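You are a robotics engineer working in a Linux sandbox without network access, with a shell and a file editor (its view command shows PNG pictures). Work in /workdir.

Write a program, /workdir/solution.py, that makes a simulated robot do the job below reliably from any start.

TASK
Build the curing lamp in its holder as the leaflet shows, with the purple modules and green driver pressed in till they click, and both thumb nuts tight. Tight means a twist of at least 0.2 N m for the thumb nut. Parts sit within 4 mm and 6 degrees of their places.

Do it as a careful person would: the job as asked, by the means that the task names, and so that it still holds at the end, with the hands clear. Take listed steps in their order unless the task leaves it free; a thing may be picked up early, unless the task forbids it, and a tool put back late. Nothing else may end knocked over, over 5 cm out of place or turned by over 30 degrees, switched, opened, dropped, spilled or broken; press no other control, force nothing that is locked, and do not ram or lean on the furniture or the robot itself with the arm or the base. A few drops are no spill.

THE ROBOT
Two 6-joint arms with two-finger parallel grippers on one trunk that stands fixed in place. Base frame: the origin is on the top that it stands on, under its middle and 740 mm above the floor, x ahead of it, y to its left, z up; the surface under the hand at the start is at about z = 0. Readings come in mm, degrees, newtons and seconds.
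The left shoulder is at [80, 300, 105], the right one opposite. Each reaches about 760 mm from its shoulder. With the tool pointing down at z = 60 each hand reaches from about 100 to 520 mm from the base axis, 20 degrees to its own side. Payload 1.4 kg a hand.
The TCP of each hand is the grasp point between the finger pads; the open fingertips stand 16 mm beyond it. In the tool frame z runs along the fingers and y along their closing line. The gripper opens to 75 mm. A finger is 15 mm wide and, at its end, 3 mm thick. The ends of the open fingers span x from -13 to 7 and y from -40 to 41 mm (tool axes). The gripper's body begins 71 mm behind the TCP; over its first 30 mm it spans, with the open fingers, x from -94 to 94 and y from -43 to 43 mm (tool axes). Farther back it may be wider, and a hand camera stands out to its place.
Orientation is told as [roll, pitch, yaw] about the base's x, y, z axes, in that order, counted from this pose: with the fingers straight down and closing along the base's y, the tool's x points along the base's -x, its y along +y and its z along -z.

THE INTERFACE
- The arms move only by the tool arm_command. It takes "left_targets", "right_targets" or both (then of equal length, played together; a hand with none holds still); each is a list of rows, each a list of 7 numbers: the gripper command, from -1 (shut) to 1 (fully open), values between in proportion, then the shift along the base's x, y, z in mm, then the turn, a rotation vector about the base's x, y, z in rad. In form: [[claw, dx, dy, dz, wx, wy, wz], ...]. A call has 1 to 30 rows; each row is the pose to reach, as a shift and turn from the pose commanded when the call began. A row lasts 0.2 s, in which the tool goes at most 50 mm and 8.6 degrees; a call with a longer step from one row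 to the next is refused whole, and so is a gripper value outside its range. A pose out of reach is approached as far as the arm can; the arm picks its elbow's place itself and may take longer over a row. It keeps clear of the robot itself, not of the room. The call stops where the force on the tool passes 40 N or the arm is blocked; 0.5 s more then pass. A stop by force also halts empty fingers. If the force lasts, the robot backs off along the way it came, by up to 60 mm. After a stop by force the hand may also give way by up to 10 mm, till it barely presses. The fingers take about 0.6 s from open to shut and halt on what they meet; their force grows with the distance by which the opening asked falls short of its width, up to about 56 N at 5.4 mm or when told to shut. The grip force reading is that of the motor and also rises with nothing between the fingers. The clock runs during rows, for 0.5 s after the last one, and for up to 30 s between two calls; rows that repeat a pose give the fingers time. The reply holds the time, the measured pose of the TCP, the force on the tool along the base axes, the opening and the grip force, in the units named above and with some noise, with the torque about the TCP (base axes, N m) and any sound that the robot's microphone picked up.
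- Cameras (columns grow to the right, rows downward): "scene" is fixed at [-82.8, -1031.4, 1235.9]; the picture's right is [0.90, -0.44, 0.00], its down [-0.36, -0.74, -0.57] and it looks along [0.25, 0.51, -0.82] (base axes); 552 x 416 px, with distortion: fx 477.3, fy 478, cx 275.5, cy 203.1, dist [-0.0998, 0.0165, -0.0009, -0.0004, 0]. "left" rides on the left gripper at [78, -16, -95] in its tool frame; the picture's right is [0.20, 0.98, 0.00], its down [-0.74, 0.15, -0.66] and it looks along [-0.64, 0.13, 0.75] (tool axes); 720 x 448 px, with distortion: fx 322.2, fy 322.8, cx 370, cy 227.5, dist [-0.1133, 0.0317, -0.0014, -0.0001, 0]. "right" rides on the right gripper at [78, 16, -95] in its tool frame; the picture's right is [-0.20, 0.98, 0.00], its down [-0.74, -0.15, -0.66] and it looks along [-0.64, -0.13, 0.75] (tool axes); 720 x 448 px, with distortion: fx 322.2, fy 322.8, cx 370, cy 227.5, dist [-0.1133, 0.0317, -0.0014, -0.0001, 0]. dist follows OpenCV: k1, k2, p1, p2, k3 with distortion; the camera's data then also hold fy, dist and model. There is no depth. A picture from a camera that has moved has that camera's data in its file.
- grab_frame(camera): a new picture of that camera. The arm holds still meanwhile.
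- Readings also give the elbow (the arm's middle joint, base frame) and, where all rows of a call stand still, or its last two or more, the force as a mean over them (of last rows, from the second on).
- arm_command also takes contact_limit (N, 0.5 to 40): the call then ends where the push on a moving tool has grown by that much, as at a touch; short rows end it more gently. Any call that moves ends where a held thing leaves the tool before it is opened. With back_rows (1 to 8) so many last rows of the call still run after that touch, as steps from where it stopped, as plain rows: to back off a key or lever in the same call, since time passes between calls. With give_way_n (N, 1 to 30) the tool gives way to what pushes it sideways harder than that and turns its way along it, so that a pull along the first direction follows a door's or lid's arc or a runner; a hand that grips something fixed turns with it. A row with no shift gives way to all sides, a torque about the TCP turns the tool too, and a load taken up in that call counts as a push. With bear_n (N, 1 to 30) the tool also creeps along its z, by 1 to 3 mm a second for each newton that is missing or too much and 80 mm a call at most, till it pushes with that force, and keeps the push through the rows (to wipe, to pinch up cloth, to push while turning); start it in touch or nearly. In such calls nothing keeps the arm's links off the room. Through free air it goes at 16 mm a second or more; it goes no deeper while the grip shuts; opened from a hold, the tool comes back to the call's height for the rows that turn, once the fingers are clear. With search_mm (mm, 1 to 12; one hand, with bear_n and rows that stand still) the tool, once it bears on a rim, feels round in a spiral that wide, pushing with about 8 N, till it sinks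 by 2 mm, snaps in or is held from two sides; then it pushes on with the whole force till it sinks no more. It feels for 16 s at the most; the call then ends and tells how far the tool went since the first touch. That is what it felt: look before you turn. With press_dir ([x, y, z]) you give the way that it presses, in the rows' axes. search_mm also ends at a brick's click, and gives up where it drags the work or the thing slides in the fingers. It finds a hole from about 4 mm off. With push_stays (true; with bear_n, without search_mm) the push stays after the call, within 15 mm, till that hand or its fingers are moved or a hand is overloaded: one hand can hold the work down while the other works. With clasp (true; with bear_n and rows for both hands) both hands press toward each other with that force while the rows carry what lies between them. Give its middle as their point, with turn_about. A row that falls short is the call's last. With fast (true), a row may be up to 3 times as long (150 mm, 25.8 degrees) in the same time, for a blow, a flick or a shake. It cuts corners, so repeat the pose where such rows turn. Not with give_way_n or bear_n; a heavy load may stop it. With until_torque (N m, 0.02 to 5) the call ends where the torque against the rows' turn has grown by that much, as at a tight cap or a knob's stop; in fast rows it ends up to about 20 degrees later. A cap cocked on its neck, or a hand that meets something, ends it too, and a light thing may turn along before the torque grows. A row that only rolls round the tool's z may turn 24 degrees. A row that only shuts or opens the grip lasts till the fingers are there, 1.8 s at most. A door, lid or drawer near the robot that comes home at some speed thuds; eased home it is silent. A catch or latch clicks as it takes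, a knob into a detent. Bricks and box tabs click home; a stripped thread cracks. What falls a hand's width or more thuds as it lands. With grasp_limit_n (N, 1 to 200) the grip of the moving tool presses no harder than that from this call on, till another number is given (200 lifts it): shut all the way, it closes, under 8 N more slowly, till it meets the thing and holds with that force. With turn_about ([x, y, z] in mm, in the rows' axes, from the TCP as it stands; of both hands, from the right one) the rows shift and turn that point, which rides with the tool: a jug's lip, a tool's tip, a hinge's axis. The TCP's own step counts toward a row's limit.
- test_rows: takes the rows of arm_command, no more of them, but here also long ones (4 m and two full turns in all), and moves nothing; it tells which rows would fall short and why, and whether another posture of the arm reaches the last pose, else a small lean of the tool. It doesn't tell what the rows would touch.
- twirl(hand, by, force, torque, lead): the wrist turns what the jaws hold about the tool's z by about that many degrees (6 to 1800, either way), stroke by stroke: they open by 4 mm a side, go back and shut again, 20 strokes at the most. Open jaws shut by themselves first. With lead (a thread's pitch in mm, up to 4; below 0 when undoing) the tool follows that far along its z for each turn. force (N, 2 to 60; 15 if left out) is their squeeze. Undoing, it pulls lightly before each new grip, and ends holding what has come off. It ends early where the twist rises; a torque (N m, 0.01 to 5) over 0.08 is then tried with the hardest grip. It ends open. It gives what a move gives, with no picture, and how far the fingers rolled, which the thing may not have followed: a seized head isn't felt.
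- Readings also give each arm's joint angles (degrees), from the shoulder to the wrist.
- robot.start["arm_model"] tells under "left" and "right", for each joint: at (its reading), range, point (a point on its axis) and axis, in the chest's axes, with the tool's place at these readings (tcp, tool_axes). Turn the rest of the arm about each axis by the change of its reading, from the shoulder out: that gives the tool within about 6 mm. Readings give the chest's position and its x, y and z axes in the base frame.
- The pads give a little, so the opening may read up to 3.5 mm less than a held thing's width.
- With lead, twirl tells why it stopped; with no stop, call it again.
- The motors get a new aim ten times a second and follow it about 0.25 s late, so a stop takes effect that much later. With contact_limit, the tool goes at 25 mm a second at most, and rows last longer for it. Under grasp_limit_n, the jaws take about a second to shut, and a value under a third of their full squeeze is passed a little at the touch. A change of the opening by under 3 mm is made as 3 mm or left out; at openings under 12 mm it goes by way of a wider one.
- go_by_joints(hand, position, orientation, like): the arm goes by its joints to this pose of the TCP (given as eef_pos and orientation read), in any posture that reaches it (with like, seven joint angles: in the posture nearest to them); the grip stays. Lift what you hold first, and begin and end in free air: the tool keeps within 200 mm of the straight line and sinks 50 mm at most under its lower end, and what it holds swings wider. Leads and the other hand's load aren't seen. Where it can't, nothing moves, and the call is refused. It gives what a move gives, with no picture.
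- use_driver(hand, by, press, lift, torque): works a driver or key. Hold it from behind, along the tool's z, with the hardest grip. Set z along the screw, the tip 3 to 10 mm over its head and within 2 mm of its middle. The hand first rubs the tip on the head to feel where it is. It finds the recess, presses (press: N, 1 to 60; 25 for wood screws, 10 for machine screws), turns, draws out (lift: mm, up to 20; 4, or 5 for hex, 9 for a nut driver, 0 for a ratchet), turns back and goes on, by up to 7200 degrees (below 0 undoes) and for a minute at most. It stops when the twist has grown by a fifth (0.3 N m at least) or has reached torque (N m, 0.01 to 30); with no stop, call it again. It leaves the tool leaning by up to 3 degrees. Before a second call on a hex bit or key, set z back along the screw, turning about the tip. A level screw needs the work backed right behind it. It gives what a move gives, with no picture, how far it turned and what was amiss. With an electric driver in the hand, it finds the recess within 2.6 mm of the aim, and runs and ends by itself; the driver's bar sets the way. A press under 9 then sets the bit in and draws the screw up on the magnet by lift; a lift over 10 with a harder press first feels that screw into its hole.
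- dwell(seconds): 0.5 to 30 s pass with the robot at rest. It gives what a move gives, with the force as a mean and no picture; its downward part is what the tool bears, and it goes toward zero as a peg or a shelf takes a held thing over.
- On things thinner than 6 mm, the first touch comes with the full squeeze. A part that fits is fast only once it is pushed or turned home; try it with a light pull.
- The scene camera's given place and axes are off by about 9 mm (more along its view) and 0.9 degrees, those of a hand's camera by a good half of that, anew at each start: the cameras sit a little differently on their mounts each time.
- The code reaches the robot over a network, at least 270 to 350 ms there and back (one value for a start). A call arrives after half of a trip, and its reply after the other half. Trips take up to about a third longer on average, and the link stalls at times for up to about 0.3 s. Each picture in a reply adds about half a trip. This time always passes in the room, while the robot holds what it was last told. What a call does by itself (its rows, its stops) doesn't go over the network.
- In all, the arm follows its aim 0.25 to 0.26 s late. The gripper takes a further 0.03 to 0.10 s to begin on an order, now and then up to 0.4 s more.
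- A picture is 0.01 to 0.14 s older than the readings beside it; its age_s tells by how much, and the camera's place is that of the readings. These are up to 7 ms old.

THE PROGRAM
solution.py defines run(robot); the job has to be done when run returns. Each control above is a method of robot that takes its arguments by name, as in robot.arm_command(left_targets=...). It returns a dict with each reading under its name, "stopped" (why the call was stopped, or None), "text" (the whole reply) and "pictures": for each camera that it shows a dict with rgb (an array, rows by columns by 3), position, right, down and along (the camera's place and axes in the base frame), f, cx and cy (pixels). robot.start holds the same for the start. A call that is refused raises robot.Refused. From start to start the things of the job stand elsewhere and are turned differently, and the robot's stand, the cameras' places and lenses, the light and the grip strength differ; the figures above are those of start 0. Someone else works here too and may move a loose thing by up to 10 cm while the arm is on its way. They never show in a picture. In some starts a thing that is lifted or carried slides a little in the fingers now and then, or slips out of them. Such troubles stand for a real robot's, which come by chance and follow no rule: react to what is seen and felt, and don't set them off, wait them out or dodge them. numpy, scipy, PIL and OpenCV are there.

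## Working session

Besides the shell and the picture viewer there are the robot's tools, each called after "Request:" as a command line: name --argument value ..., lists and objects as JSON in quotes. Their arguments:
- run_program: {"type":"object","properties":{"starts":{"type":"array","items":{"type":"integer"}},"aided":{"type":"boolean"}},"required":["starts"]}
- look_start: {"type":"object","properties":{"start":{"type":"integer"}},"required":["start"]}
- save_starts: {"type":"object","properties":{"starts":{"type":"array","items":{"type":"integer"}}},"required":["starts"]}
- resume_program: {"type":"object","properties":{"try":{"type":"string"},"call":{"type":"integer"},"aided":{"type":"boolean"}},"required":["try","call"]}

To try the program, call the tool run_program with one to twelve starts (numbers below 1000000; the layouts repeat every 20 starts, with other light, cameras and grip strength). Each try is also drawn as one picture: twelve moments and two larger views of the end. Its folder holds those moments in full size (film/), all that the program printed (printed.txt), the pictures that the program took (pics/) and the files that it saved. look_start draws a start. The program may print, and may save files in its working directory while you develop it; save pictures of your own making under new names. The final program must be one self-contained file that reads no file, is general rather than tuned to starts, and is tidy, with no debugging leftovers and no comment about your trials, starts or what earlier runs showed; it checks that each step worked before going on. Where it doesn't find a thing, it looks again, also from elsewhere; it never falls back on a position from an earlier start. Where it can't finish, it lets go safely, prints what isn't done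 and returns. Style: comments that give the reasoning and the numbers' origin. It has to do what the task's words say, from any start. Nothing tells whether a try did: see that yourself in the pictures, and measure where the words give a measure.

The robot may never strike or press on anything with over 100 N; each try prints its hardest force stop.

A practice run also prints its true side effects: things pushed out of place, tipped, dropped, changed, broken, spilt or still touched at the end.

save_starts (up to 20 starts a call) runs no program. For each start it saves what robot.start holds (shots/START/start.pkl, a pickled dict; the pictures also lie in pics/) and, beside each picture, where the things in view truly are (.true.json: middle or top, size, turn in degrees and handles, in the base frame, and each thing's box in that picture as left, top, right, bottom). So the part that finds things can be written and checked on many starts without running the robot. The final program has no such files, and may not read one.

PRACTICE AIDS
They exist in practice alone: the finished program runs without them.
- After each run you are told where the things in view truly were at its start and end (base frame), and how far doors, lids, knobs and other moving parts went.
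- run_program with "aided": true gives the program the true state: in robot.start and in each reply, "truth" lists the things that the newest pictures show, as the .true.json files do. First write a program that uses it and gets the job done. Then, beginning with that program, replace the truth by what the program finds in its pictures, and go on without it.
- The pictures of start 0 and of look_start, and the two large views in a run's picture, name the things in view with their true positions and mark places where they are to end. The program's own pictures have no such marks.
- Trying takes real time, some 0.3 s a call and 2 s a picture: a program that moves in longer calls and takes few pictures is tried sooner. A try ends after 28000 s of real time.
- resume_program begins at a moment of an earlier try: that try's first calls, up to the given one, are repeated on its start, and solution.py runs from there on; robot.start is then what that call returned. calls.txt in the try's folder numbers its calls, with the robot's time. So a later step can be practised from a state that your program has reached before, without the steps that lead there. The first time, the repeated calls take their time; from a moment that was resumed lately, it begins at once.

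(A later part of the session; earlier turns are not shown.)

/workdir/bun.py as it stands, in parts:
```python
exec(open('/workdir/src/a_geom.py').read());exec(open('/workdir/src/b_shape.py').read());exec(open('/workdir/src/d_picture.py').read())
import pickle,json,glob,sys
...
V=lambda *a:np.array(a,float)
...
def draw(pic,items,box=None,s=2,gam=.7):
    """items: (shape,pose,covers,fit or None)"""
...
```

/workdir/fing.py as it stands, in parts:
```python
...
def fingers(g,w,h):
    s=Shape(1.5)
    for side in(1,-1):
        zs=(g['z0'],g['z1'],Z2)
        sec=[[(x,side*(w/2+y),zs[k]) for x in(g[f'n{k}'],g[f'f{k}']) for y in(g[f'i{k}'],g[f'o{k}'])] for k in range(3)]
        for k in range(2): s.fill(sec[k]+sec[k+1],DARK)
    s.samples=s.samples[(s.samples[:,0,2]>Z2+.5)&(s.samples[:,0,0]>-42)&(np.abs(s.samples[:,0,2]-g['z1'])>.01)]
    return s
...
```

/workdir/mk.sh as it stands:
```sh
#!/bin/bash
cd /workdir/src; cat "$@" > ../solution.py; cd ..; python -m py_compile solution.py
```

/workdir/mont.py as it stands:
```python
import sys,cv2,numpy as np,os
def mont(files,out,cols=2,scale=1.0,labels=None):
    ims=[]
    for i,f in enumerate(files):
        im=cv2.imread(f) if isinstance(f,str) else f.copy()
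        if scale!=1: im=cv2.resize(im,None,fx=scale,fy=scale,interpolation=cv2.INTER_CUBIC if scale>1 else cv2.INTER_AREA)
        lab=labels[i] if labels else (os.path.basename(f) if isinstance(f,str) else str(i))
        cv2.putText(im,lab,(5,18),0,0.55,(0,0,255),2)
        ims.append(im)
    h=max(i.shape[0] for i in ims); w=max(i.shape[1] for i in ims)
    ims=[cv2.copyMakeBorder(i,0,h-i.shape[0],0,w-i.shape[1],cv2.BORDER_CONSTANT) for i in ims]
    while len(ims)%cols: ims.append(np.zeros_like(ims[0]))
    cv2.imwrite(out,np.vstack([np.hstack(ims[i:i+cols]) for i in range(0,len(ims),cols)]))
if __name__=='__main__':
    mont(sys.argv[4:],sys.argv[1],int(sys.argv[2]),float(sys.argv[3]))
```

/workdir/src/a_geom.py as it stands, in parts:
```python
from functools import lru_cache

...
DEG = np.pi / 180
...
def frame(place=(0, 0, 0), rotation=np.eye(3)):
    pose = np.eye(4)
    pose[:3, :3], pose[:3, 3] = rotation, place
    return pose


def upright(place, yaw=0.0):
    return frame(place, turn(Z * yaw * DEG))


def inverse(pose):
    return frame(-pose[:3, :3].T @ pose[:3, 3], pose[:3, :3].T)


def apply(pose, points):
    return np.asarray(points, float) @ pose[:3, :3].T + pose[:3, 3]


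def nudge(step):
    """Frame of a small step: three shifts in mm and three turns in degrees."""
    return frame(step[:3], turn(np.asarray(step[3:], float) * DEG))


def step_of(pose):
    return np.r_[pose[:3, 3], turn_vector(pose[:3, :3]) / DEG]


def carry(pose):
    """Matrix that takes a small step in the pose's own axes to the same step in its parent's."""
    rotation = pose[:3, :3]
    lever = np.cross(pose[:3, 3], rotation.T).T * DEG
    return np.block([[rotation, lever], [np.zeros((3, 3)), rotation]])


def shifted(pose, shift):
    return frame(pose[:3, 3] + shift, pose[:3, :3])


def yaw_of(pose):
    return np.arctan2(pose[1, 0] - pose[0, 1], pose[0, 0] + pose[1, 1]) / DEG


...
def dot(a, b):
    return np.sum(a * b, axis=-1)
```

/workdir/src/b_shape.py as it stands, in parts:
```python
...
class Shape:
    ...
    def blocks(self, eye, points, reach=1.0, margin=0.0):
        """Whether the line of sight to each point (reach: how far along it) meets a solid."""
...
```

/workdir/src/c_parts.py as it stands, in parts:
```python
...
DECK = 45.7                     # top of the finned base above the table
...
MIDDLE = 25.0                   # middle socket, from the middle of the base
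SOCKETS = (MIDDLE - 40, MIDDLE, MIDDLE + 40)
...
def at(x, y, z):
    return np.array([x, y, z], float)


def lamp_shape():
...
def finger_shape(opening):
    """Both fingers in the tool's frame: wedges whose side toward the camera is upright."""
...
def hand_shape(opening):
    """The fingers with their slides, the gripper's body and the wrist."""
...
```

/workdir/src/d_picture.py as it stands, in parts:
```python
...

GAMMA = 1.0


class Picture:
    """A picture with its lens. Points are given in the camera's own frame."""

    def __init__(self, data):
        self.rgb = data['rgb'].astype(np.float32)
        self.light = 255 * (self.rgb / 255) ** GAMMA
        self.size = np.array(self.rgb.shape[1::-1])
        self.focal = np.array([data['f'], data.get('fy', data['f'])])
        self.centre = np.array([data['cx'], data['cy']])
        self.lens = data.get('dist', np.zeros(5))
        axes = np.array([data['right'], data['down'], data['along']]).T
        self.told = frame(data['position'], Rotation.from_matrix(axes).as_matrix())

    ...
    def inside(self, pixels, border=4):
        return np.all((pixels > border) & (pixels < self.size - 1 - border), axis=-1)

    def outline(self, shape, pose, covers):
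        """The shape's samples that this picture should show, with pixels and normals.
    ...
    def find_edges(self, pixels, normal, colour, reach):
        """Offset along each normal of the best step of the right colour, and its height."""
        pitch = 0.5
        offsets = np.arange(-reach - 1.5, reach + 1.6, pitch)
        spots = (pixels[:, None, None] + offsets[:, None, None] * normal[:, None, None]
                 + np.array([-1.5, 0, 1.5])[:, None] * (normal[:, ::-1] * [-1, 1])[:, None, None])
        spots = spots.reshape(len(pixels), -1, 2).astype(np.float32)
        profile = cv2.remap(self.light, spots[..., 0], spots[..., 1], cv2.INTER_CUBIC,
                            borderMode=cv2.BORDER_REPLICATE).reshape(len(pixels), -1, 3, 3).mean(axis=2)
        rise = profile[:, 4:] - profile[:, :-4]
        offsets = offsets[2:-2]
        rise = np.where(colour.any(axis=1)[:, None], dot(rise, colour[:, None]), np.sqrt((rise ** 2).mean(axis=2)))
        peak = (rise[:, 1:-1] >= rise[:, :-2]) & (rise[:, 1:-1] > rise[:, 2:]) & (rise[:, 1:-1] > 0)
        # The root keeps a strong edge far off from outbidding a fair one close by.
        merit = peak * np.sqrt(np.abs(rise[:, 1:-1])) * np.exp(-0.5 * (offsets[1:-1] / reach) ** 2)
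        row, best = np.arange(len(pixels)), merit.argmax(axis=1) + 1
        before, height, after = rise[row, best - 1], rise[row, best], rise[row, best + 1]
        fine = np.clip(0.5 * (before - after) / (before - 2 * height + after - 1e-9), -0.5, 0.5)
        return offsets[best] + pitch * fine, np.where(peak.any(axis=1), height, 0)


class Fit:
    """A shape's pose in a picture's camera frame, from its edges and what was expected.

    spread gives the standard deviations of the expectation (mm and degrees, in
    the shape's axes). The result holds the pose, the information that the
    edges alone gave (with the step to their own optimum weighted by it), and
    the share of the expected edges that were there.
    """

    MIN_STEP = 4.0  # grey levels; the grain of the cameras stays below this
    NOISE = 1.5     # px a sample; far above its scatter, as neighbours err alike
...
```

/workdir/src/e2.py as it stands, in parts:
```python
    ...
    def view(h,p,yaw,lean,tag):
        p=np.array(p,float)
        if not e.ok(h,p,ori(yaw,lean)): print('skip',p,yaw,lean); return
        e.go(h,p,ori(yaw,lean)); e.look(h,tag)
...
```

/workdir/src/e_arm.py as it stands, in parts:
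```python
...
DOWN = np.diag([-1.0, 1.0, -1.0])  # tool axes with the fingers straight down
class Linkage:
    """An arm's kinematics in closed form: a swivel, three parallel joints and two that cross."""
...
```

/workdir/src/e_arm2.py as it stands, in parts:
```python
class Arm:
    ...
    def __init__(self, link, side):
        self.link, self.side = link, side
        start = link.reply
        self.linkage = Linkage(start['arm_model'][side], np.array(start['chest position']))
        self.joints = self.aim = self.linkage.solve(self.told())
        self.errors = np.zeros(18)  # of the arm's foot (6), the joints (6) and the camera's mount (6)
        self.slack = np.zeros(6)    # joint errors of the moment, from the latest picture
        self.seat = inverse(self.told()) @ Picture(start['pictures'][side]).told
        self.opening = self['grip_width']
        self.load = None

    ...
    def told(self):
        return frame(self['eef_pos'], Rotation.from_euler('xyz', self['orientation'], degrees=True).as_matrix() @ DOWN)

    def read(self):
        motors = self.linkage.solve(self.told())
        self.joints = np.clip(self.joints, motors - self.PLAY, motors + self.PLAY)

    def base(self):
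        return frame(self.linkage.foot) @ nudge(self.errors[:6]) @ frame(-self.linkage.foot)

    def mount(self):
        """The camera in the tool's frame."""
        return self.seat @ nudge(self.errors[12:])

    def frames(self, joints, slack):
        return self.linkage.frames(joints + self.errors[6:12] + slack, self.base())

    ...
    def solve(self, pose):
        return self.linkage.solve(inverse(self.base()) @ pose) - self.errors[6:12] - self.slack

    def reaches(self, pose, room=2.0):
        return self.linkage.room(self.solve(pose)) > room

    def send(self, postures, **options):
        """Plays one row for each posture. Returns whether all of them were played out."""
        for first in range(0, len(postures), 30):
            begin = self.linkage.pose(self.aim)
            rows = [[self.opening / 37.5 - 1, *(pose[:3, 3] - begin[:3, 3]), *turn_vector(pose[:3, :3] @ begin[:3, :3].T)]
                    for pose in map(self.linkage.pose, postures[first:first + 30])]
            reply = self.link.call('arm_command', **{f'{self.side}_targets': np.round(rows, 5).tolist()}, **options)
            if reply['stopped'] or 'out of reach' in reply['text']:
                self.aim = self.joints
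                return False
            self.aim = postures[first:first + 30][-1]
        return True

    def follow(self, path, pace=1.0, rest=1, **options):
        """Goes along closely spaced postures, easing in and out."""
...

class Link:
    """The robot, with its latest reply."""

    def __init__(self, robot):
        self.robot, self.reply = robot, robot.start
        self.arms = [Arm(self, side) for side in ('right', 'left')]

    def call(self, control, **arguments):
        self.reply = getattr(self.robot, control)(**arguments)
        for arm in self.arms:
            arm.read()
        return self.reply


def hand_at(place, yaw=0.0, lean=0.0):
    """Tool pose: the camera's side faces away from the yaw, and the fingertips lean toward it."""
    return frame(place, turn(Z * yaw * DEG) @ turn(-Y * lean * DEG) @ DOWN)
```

View /workdir/v/a.png

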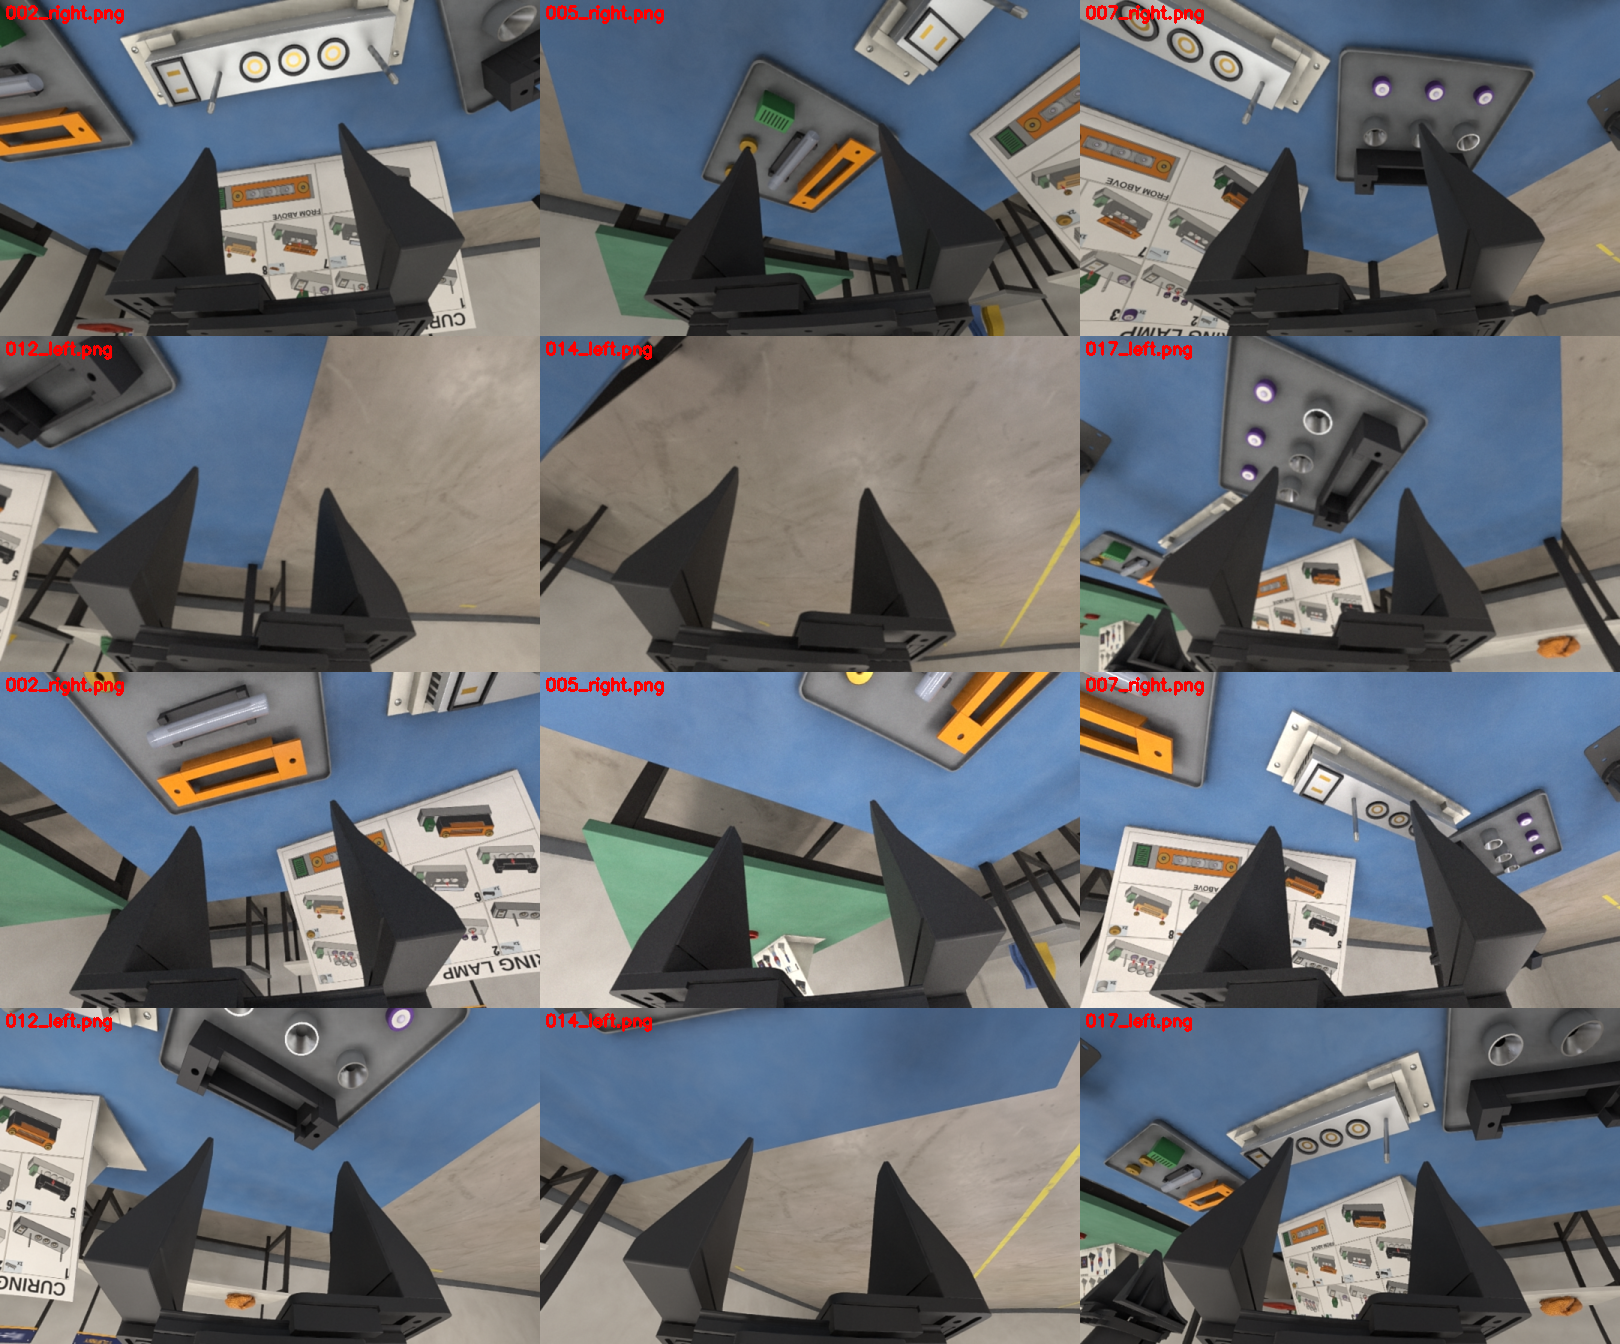

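```bash
cd /workdir && python - <<'E'
s=open('src/d_picture.py').read()
s=s.replace('''GAMMA = 1.0


''','''
''').replace('''        self.light = 255 * (self.rgb / 255) ** GAMMA
''','''        # Differences of logarithms hold in any brightness and colour cast; 10 levels calm the grain.
        self.tone = np.log(cv2.GaussianBlur(self.rgb, (0, 0), 0.8) + 10)
''').replace('''        spots = spots.reshape(len(pixels), -1, 2).astype(np.float32)
        profile = cv2.remap(self.light, spots[..., 0], spots[..., 1], cv2.INTER_CUBIC,
                            borderMode=cv2.BORDER_REPLICATE).reshape(len(pixels), -1, 3, 3).mean(axis=2)
        rise = profile[:, 4:] - profile[:, :-4]
        offsets = offsets[2:-2]
        rise = np.where(colour.any(axis=1)[:, None], dot(rise, colour[:, None]), np.sqrt((rise ** 2).mean(axis=2)))
''','''        profile = sample(self.rgb, spots.reshape(len(pixels), -1, 2), cv2.INTER_CUBIC)
        profile = profile.reshape(len(pixels), -1, 3, 3).mean(axis=2)
        rise, offsets = weigh(profile[:, 4:] - profile[:, :-4], colour[:, None]), offsets[2:-2]
''').replace('''
class Picture:''','''def sample(image, pixels, method=cv2.INTER_LINEAR):
    return cv2.remap(image, pixels.astype(np.float32), None, method, borderMode=cv2.BORDER_REPLICATE)


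def weigh(step, colour):
    return np.where(colour.any(axis=-1), dot(step, colour), np.sqrt((step ** 2).mean(axis=-1)))


def lattice(spans, pitches):
    """All points of a grid round zero."""
    lines = [pitch * np.arange(-round(span / pitch), round(span / pitch) + 1) for span, pitch in zip(spans, pitches)]
    return np.stack(np.meshgrid(*lines), axis=-1).reshape(-1, len(lines))


class Picture:''').replace('''        return offsets[best] + pitch * fine, np.where(peak.any(axis=1), height, 0)
''','''        return offsets[best] + pitch * fine, np.where(peak.any(axis=1), height, 0)

    def slide(self, shape, pose, covers, shifts, gap):
        """Tries the shape at each shift; returns the best contrast across its edges and that pose."""
        place, _, normal, colour = self.outline(shape, pose, covers)
        if len(place) < 8:
            return -1.0, pose
        some = np.linspace(0, len(place) - 1, min(len(place), 90)).astype(int)
        pixels = self.pixels(apply(pose, place[some]) + shifts[:, None])
        step = sample(self.tone, pixels + gap * normal[some]) - sample(self.tone, pixels - gap * normal[some])
        contrast = np.tanh(weigh(step, colour[some]) / 0.3).mean(axis=1)  # no single edge may outbid the rest
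        return contrast.max(), shifted(pose, shifts[contrast.argmax()])
''')
open('src/d_picture.py','w').write(s)
s=open('src/e_arm2.py').read()
s=s.replace("[[self.opening / 37.5 - 1,","[[min(self.opening / 37.5 - 1, 1),")
open('src/e_arm2.py','w').write(s)
E
cat > src/f_view.py <<'E'
# ---------------------------------------------------------------------------
# Views from the hand cameras, and the calibration that they give
# ---------------------------------------------------------------------------

LAMP = lamp_shape()


class View:
    """A picture and the arm's state when it was taken."""

    PITCH = 1.5                               # mm a cell in maps of the table
    BENCH = ((40, 560), (-900, 640))          # x and y of all that the hands can reach

    def __init__(self, arm, data):
        self.arm, self.picture = arm, Picture(data)
        self.joints, self.opening = arm.joints, round(arm['grip_width'], 1)
        self.slack = np.zeros(6)

    def camera(self):
        return self.arm.frames(self.joints, self.slack)[-1] @ self.arm.mount()

    def hand_covers(self):
        tool = inverse(self.arm.mount())
        load = self.arm.load
        return [(hand_shape(self.opening), tool)] + ([(load.shape, tool @ load.grip)] if load else [])

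    def covers(self, things):
        back = inverse(self.camera())
        return self.hand_covers() + [(thing.shape, back @ thing.pose) for thing in things]

    @cached_property
    def clear(self):
        """Pixels that the hand and its load leave free."""
        columns, rows = self.picture.size
        rays = self.picture.rays(np.stack(np.meshgrid(np.arange(2, columns, 4), np.arange(2, rows, 4)), axis=-1))
        hidden = np.zeros(rays.shape[:2], bool)
        for shape, pose in self.hand_covers():
            back = inverse(pose)
            hidden |= shape.blocks(back[:3, 3], apply(back, 300 * rays.reshape(-1, 3)), margin=1.5).reshape(hidden.shape)
        return cv2.resize((~hidden).astype(np.float32), (columns, rows), interpolation=cv2.INTER_NEAREST)

    def from_above(self, image, height):
        """The image laid onto a level plane: the map, which of its cells were seen, and their places."""
        x, y = np.meshgrid(*(np.arange(*ends, self.PITCH) for ends in self.BENCH))
        places = np.stack([x, y, np.full(x.shape, height)], axis=-1)
        points = apply(inverse(self.camera()), places)
        pixels = self.picture.pixels(points)
        seen = self.picture.inside(pixels) & (points[..., 2] > 15) & (sample(self.clear, pixels) > 0.5)
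        return sample(image, pixels), seen, places


def mean_over(values, seen, region):
    """Mean of the seen cells in a region round each cell, and the share of it that was seen."""
    region = region.astype(np.float32) / region.sum()
    share = cv2.filter2D(seen.astype(np.float32), -1, region, borderType=cv2.BORDER_CONSTANT)
    return cv2.filter2D(values * seen, -1, region, borderType=cv2.BORDER_CONSTANT) / (share + 1e-4), share


def ring(inner, outer):
    offsets = View.PITCH * np.arange(-int(outer / View.PITCH), int(outer / View.PITCH) + 1)
    radius = np.hypot(*np.meshgrid(offsets, offsets))
    return (radius >= inner) & (radius <= outer)


def peaks(score, least, apart, most):
    """Indices of the highest cells, at least so many mm apart."""
    size = 2 * int(apart / View.PITCH) + 1
    cells = np.argwhere((score > least) & (score == cv2.dilate(score, np.ones((size, size)))))
    return [tuple(cell) for cell in cells[np.argsort(-score[tuple(cells.T)])][:most]]


def find_fingers(view):
    """The tool's frame as the camera sees it, which tells how the camera sits on the hand."""
    shape, pose = finger_shape(view.opening), inverse(view.arm.seat)
    for spans, pitches, gap in (((16, 16, 24), (1.5, 1.5, 4), 5), ((2, 2, 5), (0.5, 0.5, 1), 2.5)):
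        pose = view.picture.slide(shape, pose, [], lattice(spans, pitches), gap)[1]
    return Fit(view.picture, shape, inverse(view.arm.seat), Calibration.MOUNT, start=pose)


def find_lamp(view):
    """The empty base, by the row of three black rings on its bright top. Needs no calibration."""
    tone, seen, places = view.from_above(view.picture.tone.mean(axis=2), DECK + 2)
    (inside, _), (band, share), (outside, _) = (mean_over(tone, seen, ring(*radii))
                                                for radii in ((0, 10), (12.5, 16), (19, 23)))
    score = (np.minimum(inside, outside) - band) * (share > 0.8)
    rings = [places[cell] for cell in peaks(score, 0.3, 15, 12)]
    camera, fits = view.camera(), []
    for first, middle, last in permutations(rings, 3):
        scale = 80 / np.linalg.norm(last - first)
        if 0.8 < scale < 1.25 and np.linalg.norm((first + last) / 2 - middle) < 4:
            # A row that looks too short is farther away than was thought.
            place = camera[:3, 3] + scale * (middle - camera[:3, 3])
            yaw = np.arctan2(*(last - first)[1::-1]) / DEG - 90
            pose = start = inverse(camera) @ upright(place, yaw) @ frame(-at(0, MIDDLE, DECK + 2))
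            for reach in (4, 9):
                fit = Fit(view.picture, LAMP, pose, (15, 15, 15, 4, 4, 4), view.hand_covers(), reach, start)
                start = fit.pose
            fits.append(fit)
    return max(fits, key=lambda fit: fit.share, default=None)


class Calibration:
    """Both arms' errors and the lamp's pose, by least squares over all views of the lamp.

    The readings are some degrees off, mostly through constant errors of the
    joints. The lamp is fixed and its shape is known, so it serves as the gauge.
    """

    # Standard deviations, mm and degrees.
    FOOT = (4, 4, 3, 0.8, 0.8, 0.8)
    JOINTS = (2,) * 6
    MOUNT = (6, 6, 6, 0.4, 0.4, 0.4)
    SLACK = np.array([0.15, 0.08, 0.08, 0.1, 0.12, 0.1])  # what differs from one view to the next
    ON_TABLE = (500, 500, 0.1, 0.02, 0.02, 90)

    def __init__(self, arms):
        self.arms, self.lamp = arms, None
        self.fingers, self.sightings = [], []

    def add_lamp(self, view, fit):
        if self.lamp is None:
            pose = view.camera() @ fit.pose
            self.lamp = upright(pose[:3, 3] * [1, 1, 0], yaw_of(pose))
        self.sightings.append((view.arm, view.joints, fit))
        for _ in range(5):
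            if self.adjust() < 0.3:
                break
        view.slack = view.arm.slack = self.weigh(*self.sightings[-1])[3]

    def add_fingers(self, view, fit):
        self.fingers.append((view.arm, fit))
        for _ in range(3):
            self.adjust()

    def columns(self, arm):
        return 6 + 18 * self.arms.index(arm) + np.arange(18)

    def weigh(self, arm, joints, fit):
        """A sighting's slopes by the unknowns, its information and pull, and the slack it implies."""
        *links, tool = arm.frames(joints, 0)
        camera, back = tool @ arm.mount(), inverse(self.lamp)
        hinges = np.stack([carry(back @ link)[:, 3:] @ axis for link, axis in zip(links, Linkage.AXES)], axis=1)
        slope = np.c_[np.eye(6), -carry(back @ arm.base() @ frame(arm.linkage.foot)), -hinges, -carry(back @ camera)]
        blur = np.linalg.inv(np.eye(6) + fit.information @ (hinges * self.SLACK ** 2) @ hinges.T)
        pull = blur @ (fit.pull - fit.information @ step_of(inverse(camera @ fit.pose) @ self.lamp))
        return slope, blur @ fit.information, pull, -self.SLACK ** 2 * (hinges.T @ pull)

    def adjust(self):
        """One Gauss-Newton step; returns its size."""
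        lamp = np.eye(4) if self.lamp is None else self.lamp
        level = step_of(inverse(upright(lamp[:3, 3] * [1, 1, 0], yaw_of(lamp))) @ lamp)
        weights = 1 / np.array(self.ON_TABLE + (self.FOOT + self.JOINTS + self.MOUNT) * 2) ** 2
        normal, total = np.diag(weights), -weights * np.concatenate([level] + [arm.errors for arm in self.arms])
        terms = []
        for arm, fit in self.fingers:
            pull = fit.pull - fit.information @ step_of(inverse(arm.mount() @ fit.pose))
            terms.append((self.columns(arm)[12:], -carry(arm.mount()), fit.information, pull))
        for arm, joints, fit in self.sightings:
            terms.append((np.r_[:6, self.columns(arm)], *self.weigh(arm, joints, fit)[:3]))
        for columns, slope, information, pull in terms:
            normal[np.ix_(columns, columns)] += slope.T @ information @ slope
            total[columns] += slope.T @ pull
        step = np.linalg.solve(normal, total)
        for arm in self.arms:
            arm.errors = arm.errors + step[self.columns(arm)]
        if self.lamp is not None:
            self.lamp = self.lamp @ nudge(step[:6])
        return np.abs(step).max()


E
sed -i 's/^from functools import lru_cache/from functools import cached_property, lru_cache\nfrom itertools import permutations/' src/a_geom.py
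cat > dev.py <<'E'
import pickle,json,glob,sys,time
for _f in 'a_geom b_shape c_parts d_picture e_arm e_arm2 f_view'.split(): exec(compile(open(f'/workdir/src/{_f}.py').read(),_f,'exec'))
exec('def draw'+open('/workdir/bun.py').read().split('def draw')[1].split('def jac')[0])
from mont import mont
np.set_printoptions(precision=2,suppress=True,linewidth=200)
class Fake:
    def __init__(s,start): s.start=start
def views_of(run):
    L=pickle.load(open(run+'/log.pkl','rb'));link=Link(Fake(L[0][1]));V=[]
    for a in link.arms: V.append(View(a,L[0][1]['pictures'][a.side]))
    for l in L[1:]:
        if l[0]!='pic': continue
        link.reply=l[3];a=link.arms[l[1]=='left'];a.joints=l[6] if len(l)>6 else a.linkage.solve(a.told())
        V.append(View(a,l[4]));V[-1].truth=l[5];V[-1].tag=l[2]
    return link,V
E
cat > t1.py <<'E'
from dev import *
ims=[]
for run in sorted(glob.glob('runs/006_*')):
    try: link,V=views_of(run)
    except FileNotFoundError: continue
    cal=Calibration(link.arms);s=run
    for v in V[:2]:
        f=find_fingers(v);cal.add_fingers(v,f);s+=f' F{f.share:.2f}'
    for i,v in enumerate(V):
        t=time.time();f=find_lamp(v)
        if f is None: s+=' -';continue
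        s+=f' [{i} {f.share:.2f} {f.count}'
        if f.share>.55: cal.add_lamp(v,f);s+=f' {np.abs(v.slack).max():.2f}'
        else: ims.append(draw(v.picture,[f],s=1))
        s+=']'
    print(s,step_of(cal.lamp)[[0,1,5]],round(time.time()-t,2))
if ims: mont(ims[:6],'v/a.png',2)
E
python t1.py
```

```text
runs/006_start1 F0.98 F1.00 - - [2 0.99 484 0.00] - [4 0.99 316 0.02] - - - [ 302.3  -300.38   -0.16] 0.18
runs/006_start10 F0.97 F1.00 - - [2 0.99 483 0.00] - [4 0.98 315 0.01] - - - [ 303.18 -300.2     0.01] 0.17
runs/006_start11 F1.00 F1.00 - - [2 0.99 501 0.01] - [4 0.98 321 0.02] - - - [ 298.65 -301.05   -0.15] 0.15
runs/006_start13 F0.97 F1.00 - - - - [4 0.99 304 0.00] - - [7 0.87 420 0.01] [ 253.38 -248.87    0.16] 0.34
runs/006_start14 F0.96 F1.00 - - [2 0.99 490 0.00] - [4 0.99 333 0.01] - - - [ 302.65 -298.16    0.16] 0.16
runs/006_start2 F0.98 F0.99 - - - - [4 0.99 498 0.01] - - - [ 297.84 -101.99   -3.15] 0.15
runs/006_start4 F1.00 F1.00 - - - - - - - [7 0.98 423 0.01] [307.87  -4.7   -7.48] 0.3
runs/006_start6 F0.97 F1.00 - - [2 0.99 454 0.01] - - - - - [ 324.41 -301.84   -1.15] 0.19
runs/006_start7 F0.99 F1.00 - - [2 0.99 473 0.01] - - - - - [ 305.95 -304.39   -1.62] 0.16
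runs/006_start8 F1.00 F1.00 - - [2 0.99 490 0.01] - [4 0.99 348 0.03] - - - [ 296.71 -293.97    0.68] 0.25
runs/006_start9 F1.00 F1.00 - - [2 0.99 480 0.00] - [4 0.98 315 0.01] - - - [ 310.93 -301.67   -0.29] 0.16
```

```bash
cd /workdir && python - <<'E'
from dev import *
L=pickle.load(open('runs/006_start1/log.pkl','rb'))
r=L[2][3];print(r['text']);print([k for k in r]);print(L[2][5][:2] if isinstance(L[2][5],list) else L[2][5])
link,V=views_of('runs/006_start1')
for a in link.arms: print(a.linkage.foot,a.linkage.limits.T,a.linkage.links,a.seat)
E
head -5 runs/006_start1/calls.txt | cut -c1-300
```

```text
clock: 5.7
left_eef_pos: [397.3, 295.9, 115.3]
left_orientation: [-0.3, 0.7, 0.0]
left_contact_force: [0.4, 0.9, -0.5]
left_mean force: [-0.37, -0.28, -0.15]
left_moment: [-0.02, 0.0, -0.04]
left_grip_width: 75.0
left_grip_force: 0.0
left_joint angles: [0.5, 25.2, 0.0, 76.0, 79.4, 89.7, 0.5]
left_elbow: [192.0, 298.9, 344.0]
right_eef_pos: [208.1, -476.9, 198.7]
right_orientation: [-0.4, -10.0, -49.6]
right_contact_force: [1.6, -0.5, 0.9]
right_mean force: [0.43, -0.48, 0.4]
right_moment: [0.0, -0.02, 0.02]
right_grip_width: 75.0
right_grip_force: 0.0
right_joint angles: [-49.8, -6.2, 0.0, 92.6, 83.6, 90.3, -0.2]
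right_elbow: [53.9, -293.0, 367.1]
right joints allow a turn about the tool's z of: [120.0, -120.0]
chest position: [-0.1, -0.0, 104.9]
chest axes: [[1.0, 0.0, 0.0], [0.0, 1.0, 0.0], [0.0, 0.0, 1.0]]
['stopped', 'text', 'clock', 'left_eef_pos', 'left_orientation', 'left_contact_force', 'left_mean force', 'left_moment', 'left_grip_width', 'left_grip_force', 'left_joint angles', 'left_elbow', 'right_eef_pos', 'right_orientation', 'right_contact_force', 'right_mean force', 'right_moment', 'right_grip_width', 'right_grip_force', 'right_joint angles', 'right_elbow', "right joints allow a turn about the tool's z of", 'chest position', 'chest axes', 'truth', 'pictures']
[{'name': 'reflector', 'centre': [244.0, 84.0, 18.0], 'size': [33.0, 33.0, 28.0], 'yaw': -60.0, 'tilt': 0, 'foot_top_z': [4.0, 32.0]}, {'name': 'reflector', 'centre': [279.0, 24.0, 18.0], 'size': [33.0, 33.0, 28.0], 'yaw': -60.0, 'tilt': 0, 'foot_top_z': [4.0, 32.0]}]
[  59.9 -300.    64. ] [[-148.  -88.    2.  -88.    2. -118.]
 [ 173.  118.  175.   88.  178.  118.]] [[  59.9  -300.     64.  ]
 [  20.      0.     40.9 ]
 [  -0.06    0.    264.  ]
 [ 245.08    0.     60.03]
 [  -0.05    0.    -73.93]
 [   0.      0.      0.  ]] [[ -0.2   -0.74  -0.64  78.33]
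 [  0.98  -0.15  -0.14  15.74]
 [  0.    -0.66   0.75 -95.74]
 [  0.     0.     0.     1.  ]]
[ 59.9 300.   64. ] [[-148.  -88.    2.  -88.    2. -118.]
 [ 173.  118.  175.   88.  178.  118.]] [[ 59.9  300.    64.  ]
 [ 20.     0.    40.9 ]
 [ -0.01   0.   264.07]
 [245.02   0.    59.98]
 [ -0.02   0.   -74.04]
 [  0.     0.     0.  ]] [[  0.2   -0.74  -0.64  77.36]
 [  0.98   0.15   0.13 -16.59]
 [  0.    -0.66   0.75 -94.48]
 [  0.     0.     0.     1.  ]]
1 2.1 s arm_command
2 2.5 s grab_frame
3 5.7 s arm_command
4 6.0 s grab_frame
5 10.4 s arm_command
```

```bash
cd /workdir && python - <<'E'
s=open('src/e_arm2.py').read()
s=s.replace('''

class Link:''','''
    def line(self, pose):
        """Postures along the straight way from the command to a pose."""
        begin = self.pose(self.aim)
        step = step_of(inverse(begin) @ pose)
        count = 2 + int(max(np.linalg.norm(step[:3]) / 10, np.linalg.norm(step[3:]) / 2))
        return np.array([self.solve(begin @ nudge(step * share)) for share in np.linspace(0, 1, count)[1:]])

    def go(self, pose, pace=1.0, **options):
        return self.follow(self.line(pose), pace, **options)

    def swing(self, joints):
        return self.follow(np.linspace(self.aim, joints, 30)[1:])

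    def settle(self, pose, within=0.5, rounds=4):
        """Brings the tool onto a pose close by. A fading tremble frees the joints from their friction."""
        want = self.solve(pose)
        tremble = (np.linspace(2.5, 0, 11) * (-1) ** np.arange(11))[:, None] * self.LAG * [1, 1, -1, 1, 1, 1]
        for _ in range(rounds):
            if not self.send(want + tremble):
                return False
            miss = step_of(inverse(pose) @ self.pose())
            if np.linalg.norm(miss) < within:
                break
            self.aim = want - 0.6 * (want - self.joints)  # the command lay elsewhere than was thought
        return True

    def grip(self, opening, **options):
        self.opening = opening
        return self.send(np.array([self.aim] * 2), **options)


class Link:''')
open('src/e_arm2.py','w').write(s)
E
cat > src/xlib.py <<'E'

import pickle,io,os,time
np.set_printoptions(precision=2,suppress=True,linewidth=200)
LOG=[];CALLS=[0];VERB=[0]
class Spy:
    def __init__(s,robot): s.r=robot;s.start=robot.start;s.Refused=robot.Refused;s.truth=robot.start.get('truth')
    def __getattr__(s,n):
        def f(**k):
            t=time.time();r=getattr(s.r,n)(**k);CALLS[0]+=1
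            if r.get('truth'): s.truth=r['truth']
            LOG.append(('call',CALLS[0],n,k,{a:b for a,b in r.items() if a!='pictures'},time.time()-t))
            extra=[l for l in r['text'].split('\n') if not l.startswith(('left','right','clock','chest'))]
            if extra and n!='grab_frame' and VERB[0]: print('   ',CALLS[0],n,'|'.join(extra)[:400])
            return r
        return f
def dump(obj,name):
    class P(pickle.Pickler):
        def persistent_id(s,o):
            if isinstance(o,Spy): return 'robot'
            if (isinstance(o,type) or callable(o)) and globals().get(getattr(o,'__name__',''),None) is o and getattr(o,'__module__','')==Spy.__module__: return o.__name__
    P(open(name,'wb')).dump((CALLS[0],obj))
def undump(name,robot):
    class U(pickle.Unpickler):
        def persistent_load(s,p): return robot if p=='robot' else globals()[p]
    CALLS[0],obj=U(open(name,'rb')).load();return obj
class Part:
    def __init__(s,name,shape,pose): s.name,s.shape,s.pose,s.grip=name,shape,pose,None
SH={'light module':module_shape,'reflector':reflector_shape,'thumb nut':nut_shape,'driver block':driver_shape,'lamp housing':housing_shape,'glare hood':hood_shape,'rod lens':lens_shape}
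class X1:
    def __init__(s,robot):
        s.robot=robot;s.link=Link(robot);s.cal=Calibration(s.link.arms);s.mounted=[]
        for a in s.link.arms:
            v=View(a,robot.start['pictures'][a.side]);s.cal.add_fingers(v,find_fingers(v))
        s.parts=[]
    def look(s,a,tag='',blind=False):
        d=s.robot.grab_frame(camera=a.side);v=View(a,d['pictures'][a.side]);v.slack=a.slack
        LOG.append(('pic',a.side,tag,{k:b for k,b in s.link.reply.items() if k!='pictures'},d['pictures'][a.side],d.get('truth'),a.joints.copy()))
        f=find_lamp(v) if blind else Fit(v.picture,LAMP,inverse(v.camera())@s.cal.lamp,(3,3,3,1,1,1),v.covers(s.mounted),6)
        v.lampfit=f
        if f is not None and f.share>.7 and f.count>60:
            before=None if s.cal.lamp is None else step_of(inverse(s.cal.lamp@frame(at(0,25,DECK)))@v.camera()@f.pose@frame(at(0,25,DECK)))
            s.cal.add_lamp(v,f)
            if VERB[0]>1: print('  lamp',tag,round(f.share,2),f.count,before,v.slack)
        return v
    def calibrate(s,a):
        sg=1 if a.side=='left' else -1
        for az in (0,-40):
            u=np.array([np.cos(az*sg*DEG),np.sin(az*sg*DEG),0])
            a.swing(a.solve(hand_at(a.linkage.foot*[1,1,0]+200*u+190*Z,az*sg,10)));s.look(a,'survey',True)
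            if s.cal.lamp is not None: break
        p=apply(s.cal.lamp,(0,0,DECK));d=p-a.linkage.foot;az=np.arctan2(d[1],d[0])/DEG
        for k,(yaw,lean,roll) in enumerate(((0,22,0),(60,5,-15),(-60,5,15),(0,10,25),(0,10,-25))):
            T=hand_at(p,az+yaw,lean)@nudge([0,0,0,roll,0,0])@frame(-130*Z)
            if a.reaches(T): a.swing(a.solve(T));s.look(a,'cal',k<2)
            else: print('no view',k,a.solve(T))
    def from_truth(s):
        t=s.robot.start['truth'];L=[k for k in t if k['name']=='finned lamp base'][0]
        M=s.cal.lamp@inverse(upright((*L['centre'][:2],0),L['yaw']+90))
        for k in t:
            if k['name'] in SH: s.parts.append(Part(k['name'],SH[k['name']](),M@upright((*k['centre'][:2],k['foot_top_z'][0]),k['yaw']+(0 if k['name']=='rod lens' else 90))))
    def true(s,name):
        t=s.robot.truth;L=s.robot.start['truth'];return [(k['centre'],k['yaw'],k['tilt'],k['foot_top_z']) for k in t if k['name']==name]
    def refit(s,v,p,span=10):
        C=v.camera();cov=v.hand_covers();E=inverse(C)@p.pose
        sh=np.c_[lattice((span,span),(1,1)),np.zeros((2*span+1)**2)]@C[:3,:3]
        E=v.picture.slide(p.shape,E,cov,sh,2)[1]
        rnd=p.name in('light module','reflector','thumb nut')
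        f=Fit(v.picture,p.shape,E,(5,5,1.5,.5,.5,.01 if rnd else 5),cov,4)
        new=C@f.pose;print('  refit',p.name,round(f.share,2),f.count,step_of(inverse(p.pose)@new),'z',new[2,3].round(2))
        if f.share>.5: p.pose=upright(new[:3,3],yaw_of(new))
        return f
    def inhand(s,v,p):
        M=v.arm.mount();E=inverse(M)@p.grip;cov=v.hand_covers()[:1]
        E2=v.picture.slide(p.shape,E,cov,lattice((4,2,4),(.5,.5,.5))@M[:3,:3],2)[1]
        rnd=p.name in('light module','reflector','thumb nut')
        f=Fit(v.picture,p.shape,E,(2,2,2,1,1,.01 if rnd else 1),cov,4,E2)
        print('  inhand',round(f.share,2),f.count,step_of(inverse(p.grip)@M@f.pose))
        if f.share>.5: p.grip=M@f.pose
        return f
    def pick(s,a,p,yaw,lean,tip,opening,hover=60,force=200,shift=(0,0,0)):
        G=lambda:hand_at(apply(p.pose,shift)+(tip+16*np.cos(lean*DEG))*Z,yaw,lean)
        a.opening=opening;a.swing(a.solve(shifted(G(),hover*Z)));s.refit(s.look(a,'hover'),p)
        a.go(shifted(G(),12*Z));s.refit(s.look(a,'near'),p,3)
        a.go(shifted(G(),1*Z),.3);a.settle(G(),1);print('  at grasp',step_of(inverse(G())@a.pose()))
        a.grip(0,grasp_limit_n=force);p.grip=inverse(a.pose())@p.pose;p.grip[1,3]=0;a.load=p
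        print('  grip',a['grip_width'],a['grip_force'])
        a.go(shifted(G(),hover*Z));s.inhand(s.look(a,'lifted'),p)
    def tool_for(s,a,place,yaw):
        p=a.load;T=place@inverse(p.grip)
        if yaw is not None: T=place@upright((0,0,0),yaw-yaw_of(T@frame((0,0,0),DOWN)))@inverse(p.grip)
        return T
    def rel(s,a,spot):
        return step_of(inverse(s.cal.lamp@frame(spot))@a.pose()@a.load.grip)
def finish():
    pickle.dump(LOG,open('log.pkl','wb'))
E
cat > src/x2.py <<'E'
def run(robot):
    robot=Spy(robot);LOG.append(('start',dict(robot.start)));VERB[0]=2
    try:
        print(os.getcwd(),os.path.exists('/workdir/mk.sh'))
        s=X1(robot);a=s.link.arms[0];s.calibrate(a);s.from_truth();print(a.errors)
        dump(s,'s0.pkl');print('s0',CALLS[0])
        p=min([p for p in s.parts if p.name=='light module'],key=lambda p:p.pose[1,3])
        a.swing(a.solve(hand_at((200,-50,140),50,0)))
        s.pick(a,p,60,0,6.5,45)
        spot=at(0,SOCKETS[1],DECK);T=lambda h:s.tool_for(a,s.cal.lamp@frame(spot+h*Z),80)
        a.go(shifted(a.pose(a.aim),50*Z));a.swing(a.solve(T(80)));a.go(T(12));v=s.look(a,'over');s.inhand(v,p)
        a.go(T(7),.3);a.settle(T(6));print('rel',s.rel(a,spot));dump(s,'s1.pkl');print('s1',CALLS[0])
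        v=s.look(a,'over');print('rel',s.rel(a,spot),s.true(p.name))
        for h in (3,1,-1,-3,-6,-10,-15,-20):
            a.send(np.array([a.solve(T(h))]*3));print(h,s.rel(a,spot),a['mean force'],a['grip_width'])
        v=s.look(a,'pressed');s.inhand(v,p);print(s.true(p.name))
        a.go(T(0));a.grip(40);a.load=None;a.go(shifted(a.pose(a.aim),60*Z));s.look(a,'after');print(s.true(p.name))
    finally: finish()
E
B="a_geom.py b_shape.py c_parts.py d_picture.py e_arm.py e_arm2.py f_view.py"; echo "$B" > base.txt; ./mk.sh $B xlib.py x2.py
```

```text
(no output)
```

Request:
run_program --starts '[0]' --aided true

```text
start 0: the program ran to its end; ended at 70 s after 42 calls; force stops 0; side effects: none; picture: runs/007_start0/film.png
truly, at the start (base frame, mm): reflector middle [297.0, 132.0, 18.0], turned -109.0 degrees; reflector middle [275.0, 66.0, 18.0], turned -109.0 degrees; reflector middle [252.0, -1.0, 18.0], turned -109.0 degrees; lamp housing middle [345.0, 42.0, 32.0], turned -109.0 degrees; rod lens middle [322.0, -670.0, 22.0], turned 1.0 degrees; glare hood middle [393.0, -669.0, 16.0], turned -89.0 degrees; light module middle [234.0, 154.0, 11.0], turned -109.0 degrees; light module middle [211.0, 87.0, 11.0], turned -109.0 degrees; light module middle [189.0, 21.0, 11.0], turned -109.0 degrees; thumb nut middle [252.0, -677.0, 12.0], turned -89.0 degrees; thumb nut middle [254.0, -747.0, 12.0], turned -89.0 degrees; driver block middle [255.0, -597.0, 22.0], turned -89.0 degrees; finned lamp base middle [310.0, -300.0, 60.0], turned -90.0 degrees; leaflet middle [618.0, -400.0, 133.0], turned -76.0 degrees; kitting tray middle [282.0, 63.0, 7.0], turned -109.0 degrees; lens cradle middle [322.0, -670.0, 12.0], turned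 -89.0 degrees
truly, at the end (base frame, mm): reflector middle [252.0, -1.0, 18.0], turned -109.0 degrees; lamp housing middle [345.0, 42.0, 32.0], turned -109.0 degrees; rod lens middle [322.0, -670.0, 22.0], turned 1.0 degrees; glare hood middle [393.0, -669.0, 16.0], turned -89.0 degrees; light module middle [310.0, -275.0, 54.0], turned -90.0 degrees; thumb nut middle [252.0, -677.0, 12.0], turned -89.0 degrees; thumb nut middle [254.0, -747.0, 12.0], turned -89.0 degrees; driver block middle [255.0, -597.0, 22.0], turned -89.0 degrees; finned lamp base middle [310.0, -300.0, 60.0], turned -90.0 degrees; kitting tray middle [282.0, 63.0, 7.0], turned -109.0 degrees; leaflet middle [618.0, -400.0, 133.0], turned -76.0 degrees; lens cradle middle [322.0, -670.0, 12.0], turned -89.0 degrees; kitting tray middle [327.0, -670.0, 7.0], turned -89.0 degrees
/workdir/runs/007_start0 True
  lamp survey 0.99 516 None [ 0.  0. -0.  0. -0.  0.]
  lamp cal 0.99 476 [ 0.74  1.37  1.2   0.83  0.07 -0.11] [ 0.06  0.01  0.03  0.03  0.03 -0.03]
no view 1 [ -5.09  16.04  76.7   98.08  79.55 -62.92]
no view 2 [  2.68  15.96  76.75  97.97 101.39  68.37]
  lamp cal 0.99 460 [-2.32 -0.2  -0.27  0.01  0.01  0.26] [-0.07  0.02 -0.03 -0.08  0.03  0.03]
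  lamp cal 1.0 475 [-0.96 -0.   -0.62 -0.17  0.49 -0.01] [-0.03 -0.   -0.03 -0.06 -0.02 -0.01]
[-0.03  0.01 -2.67 -0.11 -0.37 -0.   -0.    0.4  -0.55  1.13 -0.69 -3.63  0.62  0.54 11.88 -0.12  0.2  -0.18]
s0 8
  refit light module 1.0 74 [-4.82  2.06  0.09  0.03  0.   -0.  ] z 4.1
  refit light module 0.97 74 [-0.18  0.39 -0.15  0.02  0.04  0.  ] z 3.95
  at grasp [ 0.47 -0.12 -0.61  0.08  0.21  0.08]
  grip 22.5 55.7
  inhand 0.91 48 [ 0.12  0.58  0.25  0.21  0.05 -0.  ]
  lamp over 0.98 191 [ 1.6   0.62 -0.19 -0.01  0.2  -0.08] [-0.03 -0.02  0.01  0.04  0.02 -0.01]
  inhand 0.96 51 [-0.15 -0.08  0.15  0.08  0.18 -0.  ]
rel [ 0.35 -0.07  5.75  0.16 -0.12  1.18]
s1 28
  lamp over 0.98 183 [-0.01  0.34 -0.13 -0.13  0.14  0.06] [-0.08 -0.02  0.    0.02  0.02  0.  ]
rel [ 0.38 -0.4   5.79  0.18 -0.16  1.11] [([234.0, 154.0, 11.0], -109.0, 0, [4.0, 18.0]), ([211.0, 87.0, 11.0], -109.0, 0, [4.0, 18.0]), ([310.0, -275.0, 59.0], -89.0, 0, [52.0, 66.0])]
3 [ 0.88 -0.27  5.49  0.18 -0.16  1.09] [-0.85, 0.23, 0.85] 22.5
1 [ 1.75 -0.08  4.59  0.23 -0.38  1.09] [0.0, 0.23, 1.31] 22.5
-1 [ 0.09 -0.49  2.29  0.18 -0.16  0.99] [-0.54, 0.09, 0.64] 22.5
-3 [ 0.52 -0.38  1.22  0.21 -0.3   0.98] [0.08, 0.26, 2.57] 22.5
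-6 [ 0.63 -0.36  0.99  0.23 -0.38  0.96] [-0.24, 0.36, 4.49] 22.5
-10 [ 0.71 -0.32  0.69  0.23 -0.38  0.89] [0.34, 0.67, 8.3] 22.5
-15 [ 0.9  -1.18  0.59 -0.02 -0.53  0.84] [1.12, 1.49, 12.15] 22.5
-20 [ 0.83 -1.36  0.19  0.   -0.84  0.72] [0.48, 1.96, 15.46] 22.5
  lamp pressed 0.97 179 [ 0.4  -0.74 -0.87  0.1   0.42 -0.33] [ 0.09 -0.07 -0.03  0.06  0.01 -0.03]
  inhand 0.94 50 [-0.03 -0.08  0.12  0.    0.01 -0.  ]
[([234.0, 154.0, 11.0], -109.0, 0, [4.0, 18.0]), ([211.0, 87.0, 11.0], -109.0, 0, [4.0, 18.0]), ([311.0, -275.0, 54.0], -90.0, 1, [47.0, 61.0])]
  lamp after 0.83 285 [-0.29  0.29  0.69 -0.07  0.14  0.06] [ 0.02  0.    0.01 -0.03  0.02 -0.01]
[([234.0, 154.0, 11.0], -109.0, 0, [4.0, 18.0]), ([211.0, 87.0, 11.0], -109.0, 0, [4.0, 18.0]), ([310.0, -275.0, 54.0], -90.0, 0, [47.0, 61.0])]
```

```bash
cd /workdir && python - <<'E'
from dev import *
L=pickle.load(open('runs/007_start0/log.pkl','rb'))
C=[l for l in L if l[0]=='call']
print(set(k for l in C for k in l[4]))
print(C[36][4]['text'])
print([(l[1],l[2][:4],round(l[5],1)) for l in C])
P=[l for l in L if l[0]=='pic']
mont([cv2.resize(np.ascontiguousarray(l[4]['rgb'][40:330,160:580,::-1]),None,fx=1.25,fy=1.25) for l in P[4:]],'v/a.png',3,labels=[l[2] for l in P[4:]])
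E
```

```text
{'right_joint angles', 'text', 'chest position', 'right_moment', 'stopped', 'clock', 'left_eef_pos', 'right_orientation', 'left_grip_force', 'truth', 'left_orientation', 'left_mean force', 'left_moment', 'left_contact_force', 'left_elbow', 'right_contact_force', 'right_elbow', "right joints allow a turn about the tool's z of", 'left_joint angles', 'chest axes', 'right_mean force', 'taken', 'left_grip_width', 'right_grip_force', 'right_eef_pos', 'right_grip_width'}
clock: 64.1
left_eef_pos: [396.5, 295.7, 115.0]
left_orientation: [-0.4, 1.0, 0.1]
left_contact_force: [-0.6, 0.1, 0.2]
left_mean force: [0.28, 0.1, -0.22]
left_moment: [0.0, -0.03, 0.01]
left_grip_width: 75.0
left_grip_force: 0.2
left_joint angles: [0.5, 25.3, 0.0, 76.1, 79.6, 89.6, 0.6]
left_elbow: [193.0, 299.0, 344.1]
right_eef_pos: [308.2, -278.3, 69.1]
right_orientation: [-2.0, 0.3, 76.2]
right_contact_force: [0.7, 2.9, 16.2]
right_mean force: [0.48, 1.96, 15.46]
right_moment: [0.08, 0.11, -0.01]
right_grip_width: 22.5
right_grip_force: 56.0
right_joint angles: [14.8, -1.1, 0.0, 118.7, 60.8, 91.3, -61.5]
right_elbow: [74.1, -295.8, 369.0]
right joints allow a turn about the tool's z of: [190.0, -50.0]
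chest position: [0.1, 0.0, 105.0]
chest axes: [[1.0, 0.0, 0.0002], [0.0, 1.0, -0.0001], [-0.0002, 0.0001, 1.0]]
[(1, 'arm_', 2.1), (2, 'grab', 1.1), (3, 'arm_', 2.0), (4, 'grab', 1.2), (5, 'arm_', 2.4), (6, 'grab', 1.5), (7, 'arm_', 2.9), (8, 'grab', 1.2), (9, 'arm_', 3.0), (10, 'arm_', 1.6), (11, 'grab', 1.6), (12, 'arm_', 1.4), (13, 'grab', 1.0), (14, 'arm_', 1.3), (15, 'arm_', 2.8), (16, 'arm_', 2.4), (17, 'arm_', 2.1), (18, 'arm_', 1.4), (19, 'arm_', 1.7), (20, 'grab', 1.0), (21, 'arm_', 2.1), (22, 'arm_', 4.0), (23, 'arm_', 1.9), (24, 'grab', 1.2), (25, 'arm_', 1.9), (26, 'arm_', 3.6), (27, 'arm_', 3.5), (28, 'arm_', 4.1), (29, 'grab', 1.1), (30, 'arm_', 2.3), (31, 'arm_', 2.1), (32, 'arm_', 1.8), (33, 'arm_', 1.8), (34, 'arm_', 2.2), (35, 'arm_', 2.3), (36, 'arm_', 2.1), (37, 'arm_', 2.1), (38, 'grab', 1.3), (39, 'arm_', 2.5), (40, 'arm_', 1.9), (41, 'arm_', 1.4), (42, 'grab', 1.0)]
```

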